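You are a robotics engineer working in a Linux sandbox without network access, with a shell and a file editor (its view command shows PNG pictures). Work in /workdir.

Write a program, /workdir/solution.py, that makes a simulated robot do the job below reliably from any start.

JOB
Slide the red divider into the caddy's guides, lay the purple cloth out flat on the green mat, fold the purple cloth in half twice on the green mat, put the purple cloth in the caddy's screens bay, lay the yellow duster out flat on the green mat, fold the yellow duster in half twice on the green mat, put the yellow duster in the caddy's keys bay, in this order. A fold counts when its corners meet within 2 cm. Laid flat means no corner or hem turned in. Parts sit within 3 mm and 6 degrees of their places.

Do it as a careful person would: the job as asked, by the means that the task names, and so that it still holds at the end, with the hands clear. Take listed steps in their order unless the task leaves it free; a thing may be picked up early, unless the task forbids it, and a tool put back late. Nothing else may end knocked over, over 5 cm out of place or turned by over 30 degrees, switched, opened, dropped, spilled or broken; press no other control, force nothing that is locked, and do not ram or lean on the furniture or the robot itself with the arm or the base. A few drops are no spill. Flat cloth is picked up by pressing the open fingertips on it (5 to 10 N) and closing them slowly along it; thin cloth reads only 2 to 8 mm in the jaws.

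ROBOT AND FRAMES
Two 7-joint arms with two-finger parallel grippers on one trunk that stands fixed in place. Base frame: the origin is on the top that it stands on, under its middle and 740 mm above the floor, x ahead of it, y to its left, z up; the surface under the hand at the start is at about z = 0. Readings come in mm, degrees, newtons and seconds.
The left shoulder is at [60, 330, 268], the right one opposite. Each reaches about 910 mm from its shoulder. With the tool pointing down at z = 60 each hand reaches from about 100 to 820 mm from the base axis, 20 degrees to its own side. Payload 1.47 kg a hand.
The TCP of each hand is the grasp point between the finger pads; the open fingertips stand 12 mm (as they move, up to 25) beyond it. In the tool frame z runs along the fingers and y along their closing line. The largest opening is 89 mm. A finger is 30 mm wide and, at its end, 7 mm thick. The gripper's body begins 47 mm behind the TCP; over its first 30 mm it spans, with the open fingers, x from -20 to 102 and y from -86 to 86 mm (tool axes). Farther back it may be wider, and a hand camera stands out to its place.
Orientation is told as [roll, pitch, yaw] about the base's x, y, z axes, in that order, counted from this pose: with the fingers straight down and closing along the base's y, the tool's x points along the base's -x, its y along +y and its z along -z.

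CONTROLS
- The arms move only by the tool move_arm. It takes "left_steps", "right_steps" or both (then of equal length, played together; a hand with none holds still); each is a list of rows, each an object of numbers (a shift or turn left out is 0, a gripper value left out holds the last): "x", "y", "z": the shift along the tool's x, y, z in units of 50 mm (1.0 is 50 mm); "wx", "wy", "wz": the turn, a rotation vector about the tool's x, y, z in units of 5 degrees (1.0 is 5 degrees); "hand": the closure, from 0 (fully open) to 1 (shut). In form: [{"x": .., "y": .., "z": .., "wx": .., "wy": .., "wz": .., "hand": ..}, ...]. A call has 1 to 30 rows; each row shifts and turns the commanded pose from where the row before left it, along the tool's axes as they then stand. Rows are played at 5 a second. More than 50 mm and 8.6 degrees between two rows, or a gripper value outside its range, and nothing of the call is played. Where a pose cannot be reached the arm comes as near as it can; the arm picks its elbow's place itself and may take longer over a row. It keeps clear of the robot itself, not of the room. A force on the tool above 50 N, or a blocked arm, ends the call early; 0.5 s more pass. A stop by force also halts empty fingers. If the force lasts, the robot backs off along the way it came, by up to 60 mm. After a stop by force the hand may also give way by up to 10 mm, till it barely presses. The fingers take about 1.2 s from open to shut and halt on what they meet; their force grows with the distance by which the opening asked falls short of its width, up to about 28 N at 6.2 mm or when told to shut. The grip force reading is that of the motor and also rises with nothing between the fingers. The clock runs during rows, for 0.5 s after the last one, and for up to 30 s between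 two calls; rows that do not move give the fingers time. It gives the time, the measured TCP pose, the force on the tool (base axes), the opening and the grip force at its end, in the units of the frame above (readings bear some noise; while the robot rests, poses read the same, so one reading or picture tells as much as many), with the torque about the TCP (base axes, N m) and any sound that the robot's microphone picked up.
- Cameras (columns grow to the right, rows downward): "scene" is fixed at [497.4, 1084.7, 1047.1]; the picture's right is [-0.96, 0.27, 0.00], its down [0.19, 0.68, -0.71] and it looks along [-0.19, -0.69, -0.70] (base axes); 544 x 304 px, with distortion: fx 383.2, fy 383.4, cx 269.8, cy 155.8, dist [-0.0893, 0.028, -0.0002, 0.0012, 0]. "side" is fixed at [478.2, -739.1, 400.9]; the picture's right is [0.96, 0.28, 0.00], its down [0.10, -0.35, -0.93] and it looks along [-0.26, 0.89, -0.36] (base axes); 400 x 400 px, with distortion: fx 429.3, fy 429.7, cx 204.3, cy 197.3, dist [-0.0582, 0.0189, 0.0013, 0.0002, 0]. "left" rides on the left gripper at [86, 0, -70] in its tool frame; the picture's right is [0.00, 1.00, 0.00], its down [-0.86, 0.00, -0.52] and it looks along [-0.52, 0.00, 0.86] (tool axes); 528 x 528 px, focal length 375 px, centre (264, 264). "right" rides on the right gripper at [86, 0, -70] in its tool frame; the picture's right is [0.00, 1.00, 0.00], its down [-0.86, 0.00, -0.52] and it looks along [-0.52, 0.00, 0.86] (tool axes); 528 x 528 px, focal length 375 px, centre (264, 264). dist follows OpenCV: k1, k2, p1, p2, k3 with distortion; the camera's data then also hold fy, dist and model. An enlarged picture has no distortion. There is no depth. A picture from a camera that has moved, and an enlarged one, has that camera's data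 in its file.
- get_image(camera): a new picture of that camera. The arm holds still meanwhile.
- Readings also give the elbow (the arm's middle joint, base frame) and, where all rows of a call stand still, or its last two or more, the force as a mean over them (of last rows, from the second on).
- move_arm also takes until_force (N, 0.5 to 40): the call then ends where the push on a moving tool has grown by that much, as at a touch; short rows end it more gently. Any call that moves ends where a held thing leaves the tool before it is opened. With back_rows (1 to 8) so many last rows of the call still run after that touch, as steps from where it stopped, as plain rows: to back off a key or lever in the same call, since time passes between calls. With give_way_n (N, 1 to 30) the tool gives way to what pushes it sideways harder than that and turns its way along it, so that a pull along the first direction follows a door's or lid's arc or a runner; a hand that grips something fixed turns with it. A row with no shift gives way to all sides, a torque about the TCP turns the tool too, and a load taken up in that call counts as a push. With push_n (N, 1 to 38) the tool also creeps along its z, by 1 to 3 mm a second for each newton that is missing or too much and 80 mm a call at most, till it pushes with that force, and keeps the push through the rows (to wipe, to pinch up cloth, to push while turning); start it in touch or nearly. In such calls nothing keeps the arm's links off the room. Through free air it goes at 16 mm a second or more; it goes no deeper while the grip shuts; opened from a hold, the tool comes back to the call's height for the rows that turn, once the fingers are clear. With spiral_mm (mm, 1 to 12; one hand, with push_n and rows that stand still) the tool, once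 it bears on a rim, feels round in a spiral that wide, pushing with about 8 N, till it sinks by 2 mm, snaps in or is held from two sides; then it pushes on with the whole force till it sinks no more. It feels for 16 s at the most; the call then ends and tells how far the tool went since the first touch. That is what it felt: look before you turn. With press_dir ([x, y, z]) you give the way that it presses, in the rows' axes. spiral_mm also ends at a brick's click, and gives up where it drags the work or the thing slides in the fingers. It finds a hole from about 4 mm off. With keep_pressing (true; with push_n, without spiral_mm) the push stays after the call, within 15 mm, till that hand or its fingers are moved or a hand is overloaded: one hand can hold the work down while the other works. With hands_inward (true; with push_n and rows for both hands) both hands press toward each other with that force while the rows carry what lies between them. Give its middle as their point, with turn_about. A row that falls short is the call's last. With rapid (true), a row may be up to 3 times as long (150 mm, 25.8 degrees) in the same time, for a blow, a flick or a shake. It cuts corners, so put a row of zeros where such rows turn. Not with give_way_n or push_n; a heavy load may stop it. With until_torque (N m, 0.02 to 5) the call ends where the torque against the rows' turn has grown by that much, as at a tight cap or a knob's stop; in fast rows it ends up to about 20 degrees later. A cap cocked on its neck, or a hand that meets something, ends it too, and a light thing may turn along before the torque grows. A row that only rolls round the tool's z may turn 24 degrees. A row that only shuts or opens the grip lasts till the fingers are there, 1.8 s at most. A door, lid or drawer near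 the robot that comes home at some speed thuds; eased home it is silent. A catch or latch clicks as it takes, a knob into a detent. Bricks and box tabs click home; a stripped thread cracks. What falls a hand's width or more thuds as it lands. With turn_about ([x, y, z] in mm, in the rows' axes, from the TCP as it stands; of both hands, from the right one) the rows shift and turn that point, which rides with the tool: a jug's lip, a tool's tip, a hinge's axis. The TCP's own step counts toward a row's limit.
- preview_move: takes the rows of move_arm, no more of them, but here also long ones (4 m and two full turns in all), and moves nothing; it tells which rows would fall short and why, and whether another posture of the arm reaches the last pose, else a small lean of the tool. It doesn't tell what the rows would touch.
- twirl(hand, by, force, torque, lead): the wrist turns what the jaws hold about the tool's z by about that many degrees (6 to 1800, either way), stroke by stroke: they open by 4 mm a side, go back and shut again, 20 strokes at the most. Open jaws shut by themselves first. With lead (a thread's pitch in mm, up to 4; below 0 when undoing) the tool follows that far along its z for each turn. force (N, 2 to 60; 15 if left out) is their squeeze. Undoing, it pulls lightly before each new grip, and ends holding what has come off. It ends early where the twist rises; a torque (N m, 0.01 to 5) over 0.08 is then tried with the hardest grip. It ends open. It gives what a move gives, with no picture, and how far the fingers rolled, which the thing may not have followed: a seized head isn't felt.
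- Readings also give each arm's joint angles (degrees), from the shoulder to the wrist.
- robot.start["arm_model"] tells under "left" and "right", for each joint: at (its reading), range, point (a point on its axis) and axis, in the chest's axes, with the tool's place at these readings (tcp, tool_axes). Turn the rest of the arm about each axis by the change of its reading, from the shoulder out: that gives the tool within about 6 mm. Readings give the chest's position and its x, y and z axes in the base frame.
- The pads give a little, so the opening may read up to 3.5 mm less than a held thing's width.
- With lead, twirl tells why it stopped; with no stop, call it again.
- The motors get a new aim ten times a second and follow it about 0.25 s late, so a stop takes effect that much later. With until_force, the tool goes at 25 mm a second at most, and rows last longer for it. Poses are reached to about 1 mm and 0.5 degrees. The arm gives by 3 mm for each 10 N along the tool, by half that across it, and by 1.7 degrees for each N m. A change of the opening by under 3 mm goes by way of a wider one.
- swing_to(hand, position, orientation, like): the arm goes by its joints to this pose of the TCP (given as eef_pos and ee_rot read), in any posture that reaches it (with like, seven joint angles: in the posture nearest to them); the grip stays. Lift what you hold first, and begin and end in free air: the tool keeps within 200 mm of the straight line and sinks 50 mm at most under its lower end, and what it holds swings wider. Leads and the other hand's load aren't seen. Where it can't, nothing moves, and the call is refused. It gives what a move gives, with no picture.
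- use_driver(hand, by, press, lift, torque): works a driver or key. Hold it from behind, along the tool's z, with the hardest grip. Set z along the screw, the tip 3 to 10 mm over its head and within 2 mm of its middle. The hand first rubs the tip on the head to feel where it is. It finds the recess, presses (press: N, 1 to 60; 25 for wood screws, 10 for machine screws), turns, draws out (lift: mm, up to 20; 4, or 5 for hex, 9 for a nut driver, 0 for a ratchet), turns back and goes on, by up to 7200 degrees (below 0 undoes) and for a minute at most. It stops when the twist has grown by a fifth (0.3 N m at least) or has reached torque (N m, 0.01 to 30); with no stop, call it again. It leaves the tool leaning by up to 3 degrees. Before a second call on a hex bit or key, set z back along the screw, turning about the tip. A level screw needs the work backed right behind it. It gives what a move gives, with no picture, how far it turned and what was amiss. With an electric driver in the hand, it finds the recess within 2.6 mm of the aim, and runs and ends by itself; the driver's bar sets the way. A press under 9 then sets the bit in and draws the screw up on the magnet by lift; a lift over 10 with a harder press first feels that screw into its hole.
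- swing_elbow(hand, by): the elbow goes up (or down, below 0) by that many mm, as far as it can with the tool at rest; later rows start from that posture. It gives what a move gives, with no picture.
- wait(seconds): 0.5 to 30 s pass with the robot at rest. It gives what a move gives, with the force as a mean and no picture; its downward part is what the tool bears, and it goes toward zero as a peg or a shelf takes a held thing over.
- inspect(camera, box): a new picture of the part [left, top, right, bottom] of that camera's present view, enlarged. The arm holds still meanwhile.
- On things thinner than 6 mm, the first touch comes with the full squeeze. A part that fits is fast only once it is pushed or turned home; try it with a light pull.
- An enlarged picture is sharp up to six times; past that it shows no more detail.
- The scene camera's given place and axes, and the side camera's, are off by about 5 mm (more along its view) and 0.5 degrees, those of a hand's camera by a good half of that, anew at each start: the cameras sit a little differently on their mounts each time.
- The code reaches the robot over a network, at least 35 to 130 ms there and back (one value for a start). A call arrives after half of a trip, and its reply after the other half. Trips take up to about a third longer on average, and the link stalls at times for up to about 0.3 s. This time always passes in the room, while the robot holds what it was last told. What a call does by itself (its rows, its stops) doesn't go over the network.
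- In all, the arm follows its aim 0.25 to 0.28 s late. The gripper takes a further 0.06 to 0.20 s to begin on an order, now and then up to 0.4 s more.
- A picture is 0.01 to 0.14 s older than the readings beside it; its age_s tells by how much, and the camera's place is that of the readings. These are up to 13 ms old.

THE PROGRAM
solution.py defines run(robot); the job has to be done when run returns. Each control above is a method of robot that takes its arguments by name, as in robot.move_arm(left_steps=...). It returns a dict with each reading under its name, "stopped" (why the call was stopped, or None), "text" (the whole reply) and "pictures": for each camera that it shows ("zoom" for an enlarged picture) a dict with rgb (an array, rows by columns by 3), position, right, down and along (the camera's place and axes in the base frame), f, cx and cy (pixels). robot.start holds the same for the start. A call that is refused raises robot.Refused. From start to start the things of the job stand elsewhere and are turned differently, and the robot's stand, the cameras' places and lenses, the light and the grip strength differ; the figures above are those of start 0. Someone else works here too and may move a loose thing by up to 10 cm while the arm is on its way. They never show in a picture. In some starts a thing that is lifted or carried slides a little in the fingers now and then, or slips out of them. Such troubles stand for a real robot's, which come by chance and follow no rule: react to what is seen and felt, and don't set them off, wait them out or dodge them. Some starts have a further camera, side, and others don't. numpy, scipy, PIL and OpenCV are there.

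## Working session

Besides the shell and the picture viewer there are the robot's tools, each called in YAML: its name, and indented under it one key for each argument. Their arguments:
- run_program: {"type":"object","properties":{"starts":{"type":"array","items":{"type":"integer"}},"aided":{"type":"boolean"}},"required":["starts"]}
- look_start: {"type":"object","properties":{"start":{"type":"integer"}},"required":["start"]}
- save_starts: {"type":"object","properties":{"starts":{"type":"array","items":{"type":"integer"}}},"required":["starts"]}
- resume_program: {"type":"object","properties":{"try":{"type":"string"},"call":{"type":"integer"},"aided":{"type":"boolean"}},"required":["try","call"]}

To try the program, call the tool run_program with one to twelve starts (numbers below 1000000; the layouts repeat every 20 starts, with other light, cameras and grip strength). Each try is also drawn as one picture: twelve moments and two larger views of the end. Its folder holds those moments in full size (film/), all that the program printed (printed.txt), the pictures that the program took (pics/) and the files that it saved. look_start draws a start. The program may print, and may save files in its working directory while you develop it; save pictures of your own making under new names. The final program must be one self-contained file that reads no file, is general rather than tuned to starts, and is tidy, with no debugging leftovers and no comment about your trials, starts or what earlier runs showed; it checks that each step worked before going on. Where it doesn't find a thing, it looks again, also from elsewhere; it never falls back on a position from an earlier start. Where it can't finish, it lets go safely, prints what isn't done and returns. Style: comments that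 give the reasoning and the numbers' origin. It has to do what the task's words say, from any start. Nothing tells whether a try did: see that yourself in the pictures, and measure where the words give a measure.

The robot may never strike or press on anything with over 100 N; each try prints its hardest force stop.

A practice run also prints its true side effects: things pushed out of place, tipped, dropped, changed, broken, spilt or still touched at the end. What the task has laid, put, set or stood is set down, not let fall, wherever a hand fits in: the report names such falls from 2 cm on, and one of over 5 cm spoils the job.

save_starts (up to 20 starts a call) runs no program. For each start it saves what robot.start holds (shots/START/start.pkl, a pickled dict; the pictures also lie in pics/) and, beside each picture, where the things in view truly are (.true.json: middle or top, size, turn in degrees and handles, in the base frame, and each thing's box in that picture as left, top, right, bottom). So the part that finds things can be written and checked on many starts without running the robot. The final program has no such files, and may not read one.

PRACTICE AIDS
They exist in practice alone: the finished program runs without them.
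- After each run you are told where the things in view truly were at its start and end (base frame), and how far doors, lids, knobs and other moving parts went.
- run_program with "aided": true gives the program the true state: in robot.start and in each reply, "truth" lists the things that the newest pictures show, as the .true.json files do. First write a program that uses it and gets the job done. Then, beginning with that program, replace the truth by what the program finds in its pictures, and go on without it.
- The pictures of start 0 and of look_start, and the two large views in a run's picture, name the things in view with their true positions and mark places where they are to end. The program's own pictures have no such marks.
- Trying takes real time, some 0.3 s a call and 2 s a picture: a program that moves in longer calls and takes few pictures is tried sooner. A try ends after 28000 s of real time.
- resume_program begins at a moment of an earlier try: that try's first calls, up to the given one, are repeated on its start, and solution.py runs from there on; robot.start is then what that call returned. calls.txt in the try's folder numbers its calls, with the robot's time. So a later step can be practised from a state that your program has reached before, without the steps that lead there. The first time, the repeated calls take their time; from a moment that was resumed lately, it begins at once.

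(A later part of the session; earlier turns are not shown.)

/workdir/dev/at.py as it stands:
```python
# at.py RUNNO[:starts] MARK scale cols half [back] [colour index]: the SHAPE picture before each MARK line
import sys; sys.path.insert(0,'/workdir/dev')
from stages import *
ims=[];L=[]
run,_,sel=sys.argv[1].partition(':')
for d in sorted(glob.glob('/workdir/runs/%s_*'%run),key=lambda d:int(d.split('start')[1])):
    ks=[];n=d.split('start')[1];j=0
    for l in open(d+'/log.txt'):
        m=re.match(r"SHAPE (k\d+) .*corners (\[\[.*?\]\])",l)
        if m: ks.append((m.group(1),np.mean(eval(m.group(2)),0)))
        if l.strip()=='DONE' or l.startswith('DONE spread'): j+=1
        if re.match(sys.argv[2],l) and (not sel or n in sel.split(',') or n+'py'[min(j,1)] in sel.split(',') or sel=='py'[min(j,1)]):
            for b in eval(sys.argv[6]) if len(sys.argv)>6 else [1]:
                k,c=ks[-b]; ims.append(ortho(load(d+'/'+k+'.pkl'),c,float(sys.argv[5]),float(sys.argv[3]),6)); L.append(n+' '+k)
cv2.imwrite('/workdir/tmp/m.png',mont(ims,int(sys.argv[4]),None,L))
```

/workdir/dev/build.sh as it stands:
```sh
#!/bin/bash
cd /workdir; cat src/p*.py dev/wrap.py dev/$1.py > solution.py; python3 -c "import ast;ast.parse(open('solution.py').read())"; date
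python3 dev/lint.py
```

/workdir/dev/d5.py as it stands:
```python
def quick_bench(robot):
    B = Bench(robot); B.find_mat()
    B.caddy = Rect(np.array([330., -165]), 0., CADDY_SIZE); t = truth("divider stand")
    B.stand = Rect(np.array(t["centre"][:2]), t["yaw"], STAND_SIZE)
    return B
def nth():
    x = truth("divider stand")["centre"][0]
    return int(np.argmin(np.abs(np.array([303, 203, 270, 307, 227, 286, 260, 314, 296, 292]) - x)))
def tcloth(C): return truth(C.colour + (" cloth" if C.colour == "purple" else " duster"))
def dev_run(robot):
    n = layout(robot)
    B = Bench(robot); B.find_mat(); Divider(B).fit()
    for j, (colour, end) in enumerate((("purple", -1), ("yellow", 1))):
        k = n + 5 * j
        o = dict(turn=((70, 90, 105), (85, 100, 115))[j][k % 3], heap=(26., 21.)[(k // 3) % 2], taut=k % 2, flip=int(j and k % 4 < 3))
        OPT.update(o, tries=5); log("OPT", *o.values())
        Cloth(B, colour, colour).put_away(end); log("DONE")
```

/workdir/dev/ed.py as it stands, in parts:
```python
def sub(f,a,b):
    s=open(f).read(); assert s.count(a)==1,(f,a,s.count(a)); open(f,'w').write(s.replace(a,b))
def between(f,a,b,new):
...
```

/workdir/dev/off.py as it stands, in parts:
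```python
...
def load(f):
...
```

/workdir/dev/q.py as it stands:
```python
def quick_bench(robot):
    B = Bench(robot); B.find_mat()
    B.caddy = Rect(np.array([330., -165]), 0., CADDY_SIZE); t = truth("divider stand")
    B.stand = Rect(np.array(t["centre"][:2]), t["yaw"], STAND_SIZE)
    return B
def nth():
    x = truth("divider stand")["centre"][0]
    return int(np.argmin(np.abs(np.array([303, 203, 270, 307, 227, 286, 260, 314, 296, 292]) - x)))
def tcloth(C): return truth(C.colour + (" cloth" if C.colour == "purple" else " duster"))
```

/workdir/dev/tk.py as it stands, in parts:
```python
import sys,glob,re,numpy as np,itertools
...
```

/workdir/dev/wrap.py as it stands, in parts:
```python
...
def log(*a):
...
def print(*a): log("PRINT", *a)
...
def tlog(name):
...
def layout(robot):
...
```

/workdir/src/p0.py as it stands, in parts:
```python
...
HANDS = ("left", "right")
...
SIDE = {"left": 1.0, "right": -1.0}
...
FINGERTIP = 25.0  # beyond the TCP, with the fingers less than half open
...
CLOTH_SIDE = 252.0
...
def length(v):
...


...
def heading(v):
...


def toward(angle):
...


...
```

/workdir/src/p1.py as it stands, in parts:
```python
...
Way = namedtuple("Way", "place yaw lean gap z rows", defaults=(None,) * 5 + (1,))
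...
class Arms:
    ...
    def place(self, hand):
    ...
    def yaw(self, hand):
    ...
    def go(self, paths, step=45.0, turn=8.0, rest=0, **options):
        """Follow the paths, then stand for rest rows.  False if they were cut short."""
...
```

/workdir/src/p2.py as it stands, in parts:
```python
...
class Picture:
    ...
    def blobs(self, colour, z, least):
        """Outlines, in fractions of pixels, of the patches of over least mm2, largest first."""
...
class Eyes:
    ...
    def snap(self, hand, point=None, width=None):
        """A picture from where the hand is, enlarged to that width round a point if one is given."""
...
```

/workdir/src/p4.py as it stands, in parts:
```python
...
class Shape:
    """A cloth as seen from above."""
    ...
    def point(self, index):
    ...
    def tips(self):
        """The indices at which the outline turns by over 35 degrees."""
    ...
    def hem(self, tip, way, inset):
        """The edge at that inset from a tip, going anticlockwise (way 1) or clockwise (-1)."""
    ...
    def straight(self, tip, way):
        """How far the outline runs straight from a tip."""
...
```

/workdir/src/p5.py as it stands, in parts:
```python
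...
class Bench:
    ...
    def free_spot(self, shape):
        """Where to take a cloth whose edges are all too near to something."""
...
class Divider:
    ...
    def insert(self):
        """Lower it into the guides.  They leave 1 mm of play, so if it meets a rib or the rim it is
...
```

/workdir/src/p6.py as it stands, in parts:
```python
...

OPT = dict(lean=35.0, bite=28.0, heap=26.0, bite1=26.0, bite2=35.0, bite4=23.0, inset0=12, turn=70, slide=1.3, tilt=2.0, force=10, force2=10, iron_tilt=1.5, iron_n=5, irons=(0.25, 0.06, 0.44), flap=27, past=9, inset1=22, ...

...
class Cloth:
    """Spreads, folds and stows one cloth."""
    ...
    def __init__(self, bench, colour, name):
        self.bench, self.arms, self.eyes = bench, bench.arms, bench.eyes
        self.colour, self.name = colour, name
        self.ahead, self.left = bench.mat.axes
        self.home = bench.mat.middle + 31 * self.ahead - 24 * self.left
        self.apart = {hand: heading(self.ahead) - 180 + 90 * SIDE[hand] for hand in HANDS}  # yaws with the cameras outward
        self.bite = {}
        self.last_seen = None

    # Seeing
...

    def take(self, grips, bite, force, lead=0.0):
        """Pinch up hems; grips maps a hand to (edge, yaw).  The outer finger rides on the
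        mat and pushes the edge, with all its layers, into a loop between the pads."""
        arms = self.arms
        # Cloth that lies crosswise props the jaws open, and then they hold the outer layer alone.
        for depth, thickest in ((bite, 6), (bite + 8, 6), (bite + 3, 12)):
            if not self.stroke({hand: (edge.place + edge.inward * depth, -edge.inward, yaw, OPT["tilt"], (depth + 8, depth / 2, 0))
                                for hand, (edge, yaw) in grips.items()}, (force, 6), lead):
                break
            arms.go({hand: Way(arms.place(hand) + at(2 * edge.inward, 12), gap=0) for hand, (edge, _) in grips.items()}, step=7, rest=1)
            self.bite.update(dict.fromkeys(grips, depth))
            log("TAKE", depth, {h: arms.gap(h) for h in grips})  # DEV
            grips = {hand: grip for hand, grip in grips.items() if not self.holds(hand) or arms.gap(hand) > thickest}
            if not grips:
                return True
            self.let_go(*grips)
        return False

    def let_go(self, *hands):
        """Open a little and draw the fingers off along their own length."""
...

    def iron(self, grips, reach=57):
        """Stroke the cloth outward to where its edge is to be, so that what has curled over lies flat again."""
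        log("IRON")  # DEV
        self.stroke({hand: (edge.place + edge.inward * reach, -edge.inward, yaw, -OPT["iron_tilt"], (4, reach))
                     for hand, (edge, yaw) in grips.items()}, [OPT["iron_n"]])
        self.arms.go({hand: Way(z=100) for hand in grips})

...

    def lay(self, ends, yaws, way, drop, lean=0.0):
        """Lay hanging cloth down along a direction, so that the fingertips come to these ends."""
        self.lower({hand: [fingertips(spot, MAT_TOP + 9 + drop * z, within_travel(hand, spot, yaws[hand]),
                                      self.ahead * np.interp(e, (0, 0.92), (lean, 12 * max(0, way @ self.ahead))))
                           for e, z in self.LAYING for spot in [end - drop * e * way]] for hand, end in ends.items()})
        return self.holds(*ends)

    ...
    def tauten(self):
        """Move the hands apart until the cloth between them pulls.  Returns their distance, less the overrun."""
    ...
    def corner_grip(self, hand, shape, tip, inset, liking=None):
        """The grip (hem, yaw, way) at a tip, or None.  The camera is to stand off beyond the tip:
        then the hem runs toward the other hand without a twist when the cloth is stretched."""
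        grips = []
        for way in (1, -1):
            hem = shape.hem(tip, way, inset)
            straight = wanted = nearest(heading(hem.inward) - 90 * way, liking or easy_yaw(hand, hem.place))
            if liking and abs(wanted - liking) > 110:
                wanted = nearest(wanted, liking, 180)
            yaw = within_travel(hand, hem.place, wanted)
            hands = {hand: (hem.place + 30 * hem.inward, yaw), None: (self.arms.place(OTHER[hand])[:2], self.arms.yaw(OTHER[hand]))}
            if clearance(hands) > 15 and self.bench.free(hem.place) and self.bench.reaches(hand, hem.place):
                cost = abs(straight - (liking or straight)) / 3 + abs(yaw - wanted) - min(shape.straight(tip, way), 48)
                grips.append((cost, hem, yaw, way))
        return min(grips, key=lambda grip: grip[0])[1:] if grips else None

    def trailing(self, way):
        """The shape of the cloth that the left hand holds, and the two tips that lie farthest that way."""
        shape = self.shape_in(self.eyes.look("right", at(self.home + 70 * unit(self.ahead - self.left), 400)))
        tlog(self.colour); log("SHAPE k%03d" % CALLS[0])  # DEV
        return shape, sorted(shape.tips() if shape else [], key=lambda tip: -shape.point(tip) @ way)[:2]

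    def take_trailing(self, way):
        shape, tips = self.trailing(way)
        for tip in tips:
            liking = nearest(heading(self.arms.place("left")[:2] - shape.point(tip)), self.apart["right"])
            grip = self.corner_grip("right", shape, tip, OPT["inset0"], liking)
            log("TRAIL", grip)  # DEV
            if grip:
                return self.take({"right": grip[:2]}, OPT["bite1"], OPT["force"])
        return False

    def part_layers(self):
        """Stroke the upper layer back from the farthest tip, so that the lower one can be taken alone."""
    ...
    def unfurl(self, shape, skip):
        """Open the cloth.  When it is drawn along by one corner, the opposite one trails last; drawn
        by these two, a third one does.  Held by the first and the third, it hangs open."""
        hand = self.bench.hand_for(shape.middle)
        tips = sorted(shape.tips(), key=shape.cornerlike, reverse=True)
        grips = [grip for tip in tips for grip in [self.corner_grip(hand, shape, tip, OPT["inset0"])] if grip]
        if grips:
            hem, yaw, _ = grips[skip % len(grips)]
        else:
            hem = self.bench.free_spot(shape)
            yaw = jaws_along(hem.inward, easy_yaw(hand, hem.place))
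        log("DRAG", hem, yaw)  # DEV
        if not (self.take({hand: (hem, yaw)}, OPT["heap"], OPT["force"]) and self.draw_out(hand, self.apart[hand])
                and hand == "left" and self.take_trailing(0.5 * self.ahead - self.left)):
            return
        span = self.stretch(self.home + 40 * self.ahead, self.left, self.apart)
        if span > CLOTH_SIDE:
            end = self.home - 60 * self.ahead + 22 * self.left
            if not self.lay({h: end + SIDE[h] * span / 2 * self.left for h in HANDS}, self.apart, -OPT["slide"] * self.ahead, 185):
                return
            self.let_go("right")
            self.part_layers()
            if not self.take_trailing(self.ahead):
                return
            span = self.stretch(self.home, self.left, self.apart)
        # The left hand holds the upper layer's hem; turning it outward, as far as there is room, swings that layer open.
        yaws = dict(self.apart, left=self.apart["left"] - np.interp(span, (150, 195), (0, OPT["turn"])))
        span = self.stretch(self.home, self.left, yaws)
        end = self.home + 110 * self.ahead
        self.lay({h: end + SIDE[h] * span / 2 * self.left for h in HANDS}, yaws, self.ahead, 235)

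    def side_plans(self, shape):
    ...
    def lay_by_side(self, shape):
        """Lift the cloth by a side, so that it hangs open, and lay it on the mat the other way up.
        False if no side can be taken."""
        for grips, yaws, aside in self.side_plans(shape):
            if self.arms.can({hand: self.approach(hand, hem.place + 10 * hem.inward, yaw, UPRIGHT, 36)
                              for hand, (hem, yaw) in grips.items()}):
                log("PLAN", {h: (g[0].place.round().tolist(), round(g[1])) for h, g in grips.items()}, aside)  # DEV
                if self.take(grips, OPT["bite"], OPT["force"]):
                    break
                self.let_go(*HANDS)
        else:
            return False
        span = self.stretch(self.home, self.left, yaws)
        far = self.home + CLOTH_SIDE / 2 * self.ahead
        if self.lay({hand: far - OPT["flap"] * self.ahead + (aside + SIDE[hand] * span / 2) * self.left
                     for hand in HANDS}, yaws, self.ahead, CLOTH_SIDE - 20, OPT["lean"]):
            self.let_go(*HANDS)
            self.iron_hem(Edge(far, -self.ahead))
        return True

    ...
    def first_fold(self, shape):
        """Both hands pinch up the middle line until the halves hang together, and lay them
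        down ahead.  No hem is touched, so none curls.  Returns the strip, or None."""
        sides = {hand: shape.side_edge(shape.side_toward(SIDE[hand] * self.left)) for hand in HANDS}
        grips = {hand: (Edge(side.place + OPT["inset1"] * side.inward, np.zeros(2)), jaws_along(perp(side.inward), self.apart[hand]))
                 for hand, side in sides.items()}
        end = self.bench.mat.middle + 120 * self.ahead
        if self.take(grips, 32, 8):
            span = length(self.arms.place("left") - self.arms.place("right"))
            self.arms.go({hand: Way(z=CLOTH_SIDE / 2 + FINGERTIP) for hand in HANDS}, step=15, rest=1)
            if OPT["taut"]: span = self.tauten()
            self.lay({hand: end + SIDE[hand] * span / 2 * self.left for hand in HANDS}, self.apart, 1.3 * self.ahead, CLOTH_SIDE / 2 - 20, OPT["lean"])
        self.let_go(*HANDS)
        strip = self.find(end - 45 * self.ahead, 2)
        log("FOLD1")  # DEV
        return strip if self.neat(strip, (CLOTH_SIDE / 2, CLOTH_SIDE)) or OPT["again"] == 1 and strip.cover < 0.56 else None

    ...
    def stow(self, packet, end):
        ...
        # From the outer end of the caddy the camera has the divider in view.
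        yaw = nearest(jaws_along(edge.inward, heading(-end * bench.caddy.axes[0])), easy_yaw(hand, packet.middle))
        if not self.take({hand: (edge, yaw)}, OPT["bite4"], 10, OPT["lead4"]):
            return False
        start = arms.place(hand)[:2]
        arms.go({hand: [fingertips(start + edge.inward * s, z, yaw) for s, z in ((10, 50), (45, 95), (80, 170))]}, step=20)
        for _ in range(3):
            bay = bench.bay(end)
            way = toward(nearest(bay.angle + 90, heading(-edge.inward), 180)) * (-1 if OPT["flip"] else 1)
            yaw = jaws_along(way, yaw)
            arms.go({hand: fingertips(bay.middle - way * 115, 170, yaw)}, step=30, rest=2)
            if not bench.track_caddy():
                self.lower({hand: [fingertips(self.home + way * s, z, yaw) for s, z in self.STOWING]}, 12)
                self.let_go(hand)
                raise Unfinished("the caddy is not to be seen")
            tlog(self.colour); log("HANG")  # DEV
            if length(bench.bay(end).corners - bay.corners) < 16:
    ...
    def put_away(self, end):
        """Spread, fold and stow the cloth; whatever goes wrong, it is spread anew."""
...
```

View /workdir/tmp/m.png

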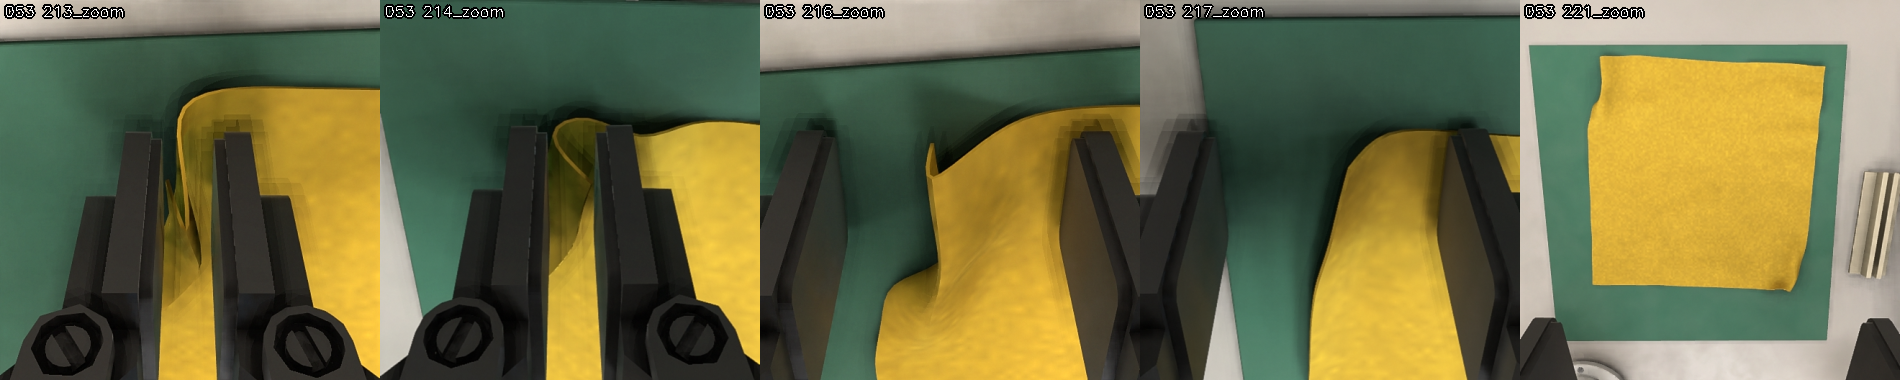

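```bash
cd /workdir && python3 dev/at.py 051:13p,19p,18p,16p,10p "FOLD2|STOWED" 2.0 6 82; python3 dev/tk.py 048 | head -12
```

```text
0 32:2.1/2.3 F1 25:1.8 F=56(56) 23:3.8 S=58(58) | 32:1.4/1.5 F1 30:3.9 F=21(19) 23:3.2 S=13(7) |
1 32:2.2/2.1 F1 25:2.7 F=25(20) 23:4.1 S=23(22) | 32:2.0/2.3 F1 34:2.3 F=37(37) 23:2.5 S=45(42) |
2 32:2.0/2.0 F1 25:10.0 F=160(160) 23:1.5 S=282(282) | 32:2.1/2.0 F1 34:2.6 F=36(35) 23:2.7 S=34(34) |
3 32:1.9/1.8 F1 30:4.2 F=15(15) 23:3.0 S=17(12) |
4 32:2.1/2.3 F1 30:3.9 F=16(10) 23:3.3 S=22(15) | 32:2.0/2.0 F1 28:4.3 F=23(20) 23:4.1 S=15(10) |
5 32:1.9/1.8 F1 30:10.1 F=164(164) 23:2.1 S=221(220) |
6 32:2.0/2.0 F1 34:3.9 F=14(13) 23:3.1 S=14(6) | 32:2.0/1.8 F1 28:7.2 F=38(38) 23:3.3 S=37(37) |
7
8 32:1.9/1.9 F1 34:3.5 F=16(16) 23:3.4 S=25(23) | 32:1.9/2.1 F1 25:3.2 F=68(67) 23:4.5 S=14(8) |
9 32:2.0/2.1 F1 28:5.0 F=15(11) 23:4.1 S=14(5) | 32:2.3/1.9 F1 25:2.0 F=26(25) 23:2.6 S=28(27) |
10 32:1.9/1.7 F1 28:2.3 F=36(36) 23:4.4 S=23(22) | 32:1.8/1.9 F1 30:8.7 F=165(165)
11
```

View /workdir/tmp/m.png

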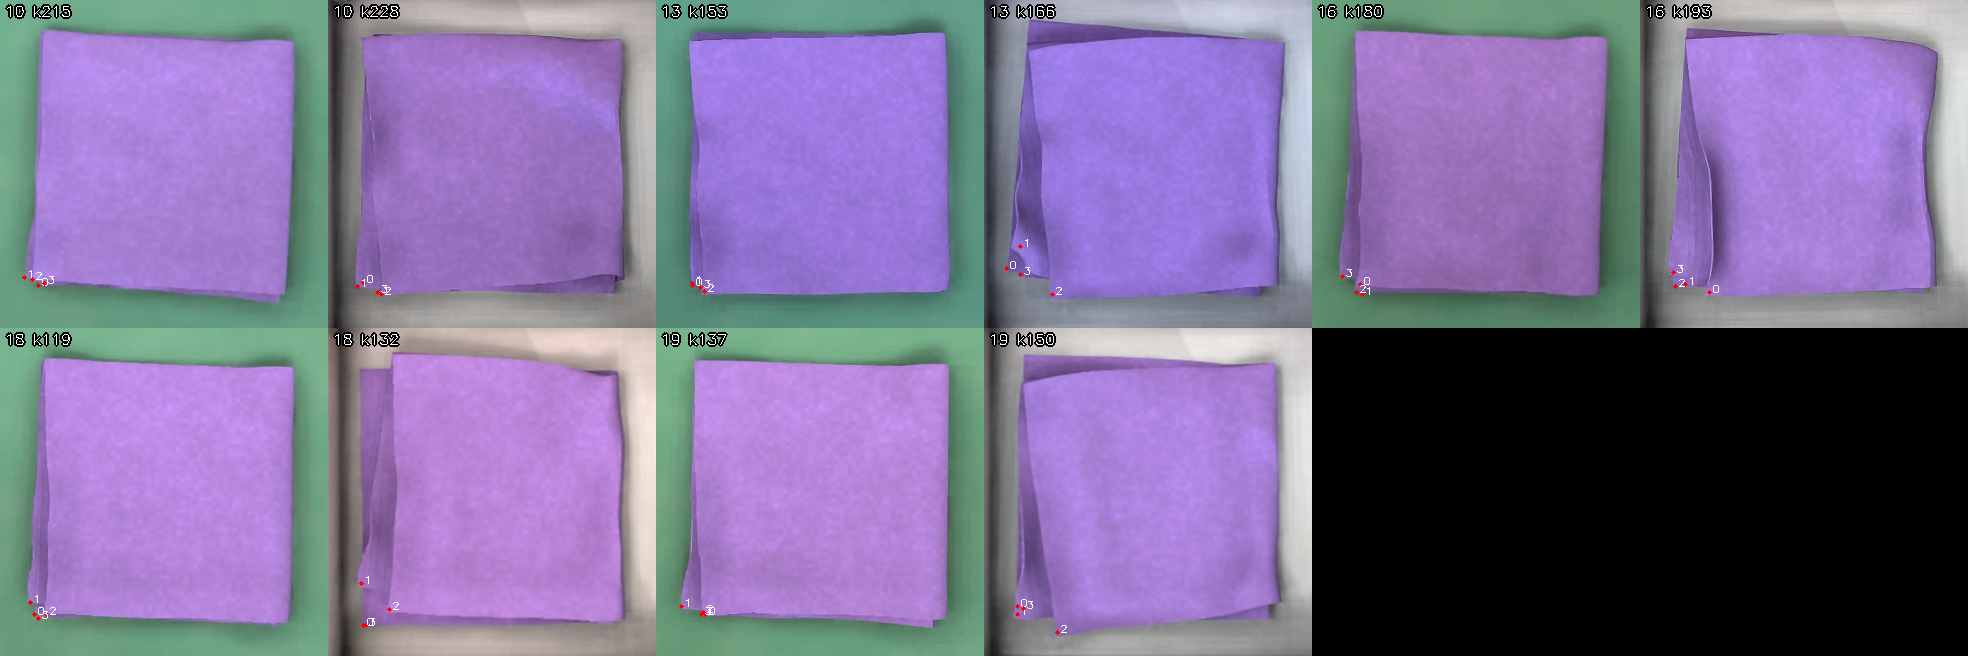

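```bash
cd /workdir && cat > tmp/e.py <<'E'
exec(open('dev/ed.py').read())
f='src/p6.py'
sub(f,'turn=70,','turn=105, omega=1, pin=40, ogap=30, lay1=15,')
sub(f,'past=9,','past=12,')
sub(f,'''        self.bite = {}
''','''        self.bite = {}
        self.outward = {}  # toward the hem that a hand holds, as an angle from its yaw
''')
sub(f,'def take(self, grips, bite, force, lead=0.0):','def take(self, grips, bite, force, lead=0.0, tilt=2.0):')
sub(f,'yaw, OPT["tilt"], (depth + 8','yaw, tilt, (depth + 8')
sub(f,'''            self.bite.update(dict.fromkeys(grips, depth))
''','''            for hand, (edge, yaw) in grips.items():
                self.bite[hand], self.outward[hand] = depth, heading(-edge.inward) - yaw
''')
sub(f,'''    def iron(self, grips, reach=57):''','''    def unpinch(self, *hands):
        """Open with the fingertips pressed on the cloth, which draws the pinched ridge flat again."""
        arms = self.arms
        arms.go({hand: [Way(rows=6)] + [Way(arms.place(hand)[:2] + toward(arms.yaw(hand) + self.outward[hand]) * gap / 2, gap=gap)
                                        for gap in range(7, 44, 4)] for hand in hands}, push_n=6)
        arms.go({hand: Way(z=110, gap=43) for hand in hands}, step=25)

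    def iron(self, grips, reach=57):''')
sub(f,'"""The grip (hem, yaw, way) at a tip, or None.','"""The grip (hem, yaw, room behind the hem) at a tip, or None.')
sub(f,'grips.append((cost, hem, yaw, way))','grips.append((cost, hem, yaw, min(shape.straight(tip, -way), shape.straight(tip, way) + 10)))')
sub(f,'''    def trailing(self, way):''','''    def take_corner(self, hand, hem, yaw, room, stage):
        """A hem that was pushed into a loop tends to stay turned under, so where there is room both fingertips go on the cloth."""
        log("NOTE r%d" % room)  # DEV
        if room >= 48 and OPT["omega"] & stage:
            log("NOTE O")  # DEV
            return self.take({hand: (hem._replace(place=hem.place + (OPT["pin"] - OPT["ogap"] + 8) * hem.inward), yaw)}, OPT["ogap"] - 8, 8, tilt=0.0)
        return self.take({hand: (hem, yaw)}, OPT["heap"], OPT["force"])

    def trailing(self, way):''')
sub(f,'def take_trailing(self, way):','def take_trailing(self, way, stage):')
sub(f,'return self.take({"right": grip[:2]}, OPT["bite1"], OPT["force"])','return self.take_corner("right", *grip, stage)')
sub(f,'hem, yaw, _ = grips[skip % len(grips)]','hem, yaw, room = grips[skip % len(grips)]')
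sub(f,'hem = self.bench.free_spot(shape)','hem, room = self.bench.free_spot(shape), 0')
sub(f,'self.take({hand: (hem, yaw)}, OPT["heap"], OPT["force"]) and self.draw_out','self.take_corner(hand, hem, yaw, room, 1) and self.draw_out')
sub(f,'self.take_trailing(0.5 * self.ahead - self.left)','self.take_trailing(0.5 * self.ahead - self.left, 2)')
sub(f,'self.take_trailing(self.ahead)','self.take_trailing(self.ahead, 4)')
sub(f,'''            self.let_go("right")
            self.part_layers()''','''            self.unpinch("right")
            self.part_layers()''')
sub(f,'''        self.lay({h: end + SIDE[h] * span / 2 * self.left for h in HANDS}, yaws, self.ahead, 235)
''','''        if self.lay({h: end + SIDE[h] * span / 2 * self.left for h in HANDS}, yaws, self.ahead, 235):
            for hand in HANDS * OPT["peek"]: self.eyes.snap(hand, self.arms.place(hand) - (0, 0, 20), 150); log("HELD k%03d" % CALLS[0])  # DEV
            self.unpinch(*HANDS)
''')
sub(f,'np.interp(span, (150, 195), (0, OPT["turn"]))','np.interp(span, (130, 165), (0, OPT["turn"]))')
sub(f,'end = self.home + 110 * self.ahead','end = self.home + 100 * self.ahead')
between(f,'''            span = length(self.arms.place("left") - self.arms.place("right"))
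            self.arms.go({hand: Way(z=CLOTH_SIDE / 2''','''        self.let_go(*HANDS)
        strip = self.find''','''            self.arms.go({hand: Way(z=CLOTH_SIDE / 2 + FINGERTIP + 20) for hand in HANDS}, step=15, rest=1)
            span = self.tauten()
            ends = {hand: end + SIDE[hand] * span / 2 * self.left for hand in HANDS}
            # The halves would shift on each other if they met the mat while they swing.
            self.arms.go({hand: Way(ends[hand] - 155 * self.ahead, self.apart[hand]) for hand in HANDS}, step=10, rest=8)
            tlog(self.colour)  # DEV
            self.lay(ends, self.apart, 1.3 * self.ahead, CLOTH_SIDE / 2 - 20, OPT["lean"], OPT["lay1"])
''')
sub(f,'def lay(self, ends, yaws, way, drop, lean=0.0):','def lay(self, ends, yaws, way, drop, lean=0.0, step=30):')
sub(f,'for spot in [end - drop * e * way]] for hand, end in ends.items()})','for spot in [end - drop * e * way]] for hand, end in ends.items()}, step)')
sub(f,' * (-1 if OPT["flip"] else 1)','')
E
python3 tmp/e.py && cat dev/ed.py && grep -n "def first_fold" -A22 src/p6.py && cat dev/sum.py && cat > dev/b7.py <<'E'
def dev_run(robot):
    n = layout(robot) % 12
    B = quick_bench(robot); B.track_caddy = lambda: B.eyes.snap("right")
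    colour, end = ("yellow", 1) if n < 8 else ("purple", -1)
    o = dict(omega=(1, 3, 7, 1, 3, 7, 3, 7, 0, 0, 6, 6)[n], pin=(40, 40, 40, 37, 37, 37, 43, 43, 40, 40, 40, 37)[n], lead4=(2, 8)[n % 2])
    o["ogap"] = 2 * (o["pin"] - 25)
    OPT.update(o, tries=3); log("OPT", *o.values())
    Cloth(B, colour, colour).put_away(end); log("DONE")
E
cat dev/q.py dev/b7.py > dev/d5.py; dev/build.sh d5
cat > tmp/r.py <<'E'
import sys; sys.path.insert(0,'/workdir/dev')
from stages import *
for r,ks in (('051_start14',(54,66,84,165,175,205)),('051_start19',(54,65,83,153,164,182))):
  for i,k in enumerate(ks):
    p=load('/workdir/runs/%s/k%03d.pkl'%(r,k)); s=Shape(p,p.blobs(("purple","yellow")[i>2],4.5,4000)[0],4.5)
    print(k,[(s.point(t).round().tolist(),s.straight(t,1),s.straight(t,-1)) for t in s.tips()])
E
python3 tmp/r.py
```

```text
def sub(f,a,b):
    s=open(f).read(); assert s.count(a)==1,(f,a,s.count(a)); open(f,'w').write(s.replace(a,b))
def between(f,a,b,new):
    s=open(f).read(); i=s.index(a); j=s.index(b,i) if b else len(s); open(f,'w').write(s[:i]+new+s[j:])
376:    def first_fold(self, shape):
377-        """Both hands pinch up the middle line until the halves hang together, and lay them
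378-        down ahead.  No hem is touched, so none curls.  Returns the strip, or None."""
379-        sides = {hand: shape.side_edge(shape.side_toward(SIDE[hand] * self.left)) for hand in HANDS}
380-        grips = {hand: (Edge(side.place + OPT["inset1"] * side.inward, np.zeros(2)), jaws_along(perp(side.inward), self.apart[hand]))
381-                 for hand, side in sides.items()}
382-        end = self.bench.mat.middle + 120 * self.ahead
383-        if self.take(grips, 32, 8):
384-            self.arms.go({hand: Way(z=CLOTH_SIDE / 2 + FINGERTIP + 20) for hand in HANDS}, step=15, rest=1)
385-            span = self.tauten()
386-            ends = {hand: end + SIDE[hand] * span / 2 * self.left for hand in HANDS}
387-            # The halves would shift on each other if they met the mat while they swing.
388-            self.arms.go({hand: Way(ends[hand] - 155 * self.ahead, self.apart[hand]) for hand in HANDS}, step=10, rest=8)
389-            tlog(self.colour)  # DEV
390-            self.lay(ends, self.apart, 1.3 * self.ahead, CLOTH_SIDE / 2 - 20, OPT["lean"], OPT["lay1"])
391-        self.let_go(*HANDS)
392-        strip = self.find(end - 45 * self.ahead, 2)
393-        log("FOLD1")  # DEV
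394-        return strip if self.neat(strip, (CLOTH_SIDE / 2, CLOTH_SIDE)) or OPT["again"] == 1 and strip.cover < 0.56 else None
395-
396-    def second_fold(self, strip):
397-        """The left hand carries the strip's right end over to its left end.  Two hands have no room
398-        there; it holds near the middle, and the cloth is stiff enough for the corners to follow.
import sys,glob,re,numpy as np,itertools
def spread(c):
    c=np.array(c,float); return max(np.linalg.norm(a-b) for a,b in itertools.combinations(c,2))
def pairs(c):
    c=np.array(c,float); d=lambda i,j:np.linalg.norm(c[i]-c[j])
    return min(max(d(0,1),d(2,3)),max(d(0,3),d(1,2)))
for d in sorted(glob.glob('/workdir/runs/%s_*'%sys.argv[1]),key=lambda d:int(d.split('start')[1])):
    out=[];c=None
    for l in open(d+'/log.txt'):
        l=l.strip()
        m=re.match(r"TRUTH k\d+ (\[\[.*\]\])",l)
        if m: c=eval(m.group(1))
        elif l.startswith('PROBE'): out.append('p')
        elif l.startswith('CADDY'): out.append('C')
        elif l.startswith('SIGHT'): out.append('s')
        elif l.startswith('divider fit'): out.append('f'+l.split()[2].strip('[],')) if float(l.split()[2].strip('[],'))<0.45 else 0
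        elif l.startswith('DRAG'): out.append('D')
        elif l.startswith('SPAN'): out.append('S%d'%float(l.split()[1]))
        elif l.startswith('IRON'): out.append('i')
        elif l.startswith('SHIFT'): out.append('sh')
        elif l.startswith('TAKE'):
            g=eval(l[l.index('{'):])
            if min(g.values())<=0.7: out.append('x')
        elif l.startswith('FLAT'): out.append('FLAT')
        elif l.startswith('FOLD1'): out.append('F1:%d'%(pairs(c) if c else -1))
        elif l.startswith('FOLD2'): out.append('F2:%d'%(spread(c) if c else -1))
        elif l.startswith('STOWED'): out.append('ST:%d'%(spread(c) if c else -1))
        elif l.startswith('PEEK1'): out.append('(%d)'%(pairs(c) if c else -1))
        elif l.startswith('PEEK2') or l.startswith('HANG'): out.append('(%d)'%(spread(c) if c else -1))
        elif l.startswith('OPT'): out.append(l[4:])
        elif l.startswith('LEFT'): out.append('LEFT')
        elif l.startswith('AGAIN'): out.append('AGAIN')
        elif l.startswith('NOTE'): out.append(l[5:])
        elif l.startswith('DONE') and 'mat' not in l: out.append('|')
        elif l.startswith('PRINT'): out.append(l[l.index('('):])
        elif l.startswith('EXC'): out.append('EXC')
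        elif 'Error' in l: out.append(l[:100])
        elif l.startswith('END'): out.append('T%d'%float(l.split()[2]))
        elif 'STOP' in l and 'by as much' not in l: out.append('!'+l.split()[0][2:])
    print(d.split('start')[1],' '.join(out))
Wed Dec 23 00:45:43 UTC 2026
attr? from_matrix 466
attr? from_matrix 185
unused ['nth', 'tcloth']
opt {'flip', 'taut', 'smfirst', 'arc', 'tilt', 'bite1'}
54 [([225.0, 605.0], 44, 100), ([194.0, 579.0], 32, 44), ([190.0, 525.0], 116, 40), ([222.0, 417.0], 20, 120), ([242.0, 412.0], 32, 20), ([272.0, 418.0], 116, 32)]
66 [([269.0, 337.0], 16, 132), ([255.0, 327.0], 132, 16), ([296.0, 18.0], 28, 132), ([316.0, 13.0], 124, 24), ([449.0, 187.0], 132, 132)]
84 [([295.0, 350.0], 16, 132), ([285.0, 338.0], 132, 16), ([275.0, 23.0], 24, 80), ([297.0, 26.0], 24, 24), ([443.0, 169.0], 132, 132)]
165 [([511.0, 581.0], 32, 76), ([495.0, 606.0], 76, 36), ([392.0, 513.0], 28, 88), ([389.0, 465.0], 40, 40), ([417.0, 431.0], 64, 24), ([463.0, 385.0], 84, 68), ([523.0, 461.0], 68, 72)]
175 [([275.0, 363.0], 36, 108), ([259.0, 333.0], 92, 16), ([378.0, 46.0], 132, 56), ([449.0, 212.0], 132, 132)]
205 [([284.0, 342.0], 60, 16), ([290.0, 29.0], 132, 36), ([446.0, 204.0], 132, 132), ([304.0, 357.0], 28, 132)]
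54 [([193.0, 578.0], 32, 44), ([190.0, 525.0], 116, 40), ([222.0, 416.0], 16, 120), ([242.0, 411.0], 32, 20), ([271.0, 417.0], 112, 32), ([226.0, 604.0], 44, 100)]
65 [([272.0, 335.0], 16, 132), ([257.0, 325.0], 132, 16), ([285.0, 25.0], 32, 132), ([441.0, 179.0], 80, 116)]
83 [([295.0, 345.0], 16, 132), ([281.0, 335.0], 132, 16), ([287.0, 1.0], 132, 44), ([459.0, 186.0], 132, 132)]
153 [([511.0, 580.0], 32, 76), ([494.0, 606.0], 76, 36), ([392.0, 513.0], 28, 88), ([387.0, 464.0], 40, 40), ([416.0, 431.0], 64, 24), ([462.0, 384.0], 84, 68), ([522.0, 459.0], 68, 76)]
164 [([275.0, 351.0], 32, 132), ([257.0, 328.0], 132, 16), ([381.0, 41.0], 132, 52), ([444.0, 192.0], 132, 132)]
182 [([298.0, 348.0], 16, 80), ([284.0, 340.0], 132, 16), ([291.0, 16.0], 88, 88), ([410.0, 171.0], 80, 56)]
```

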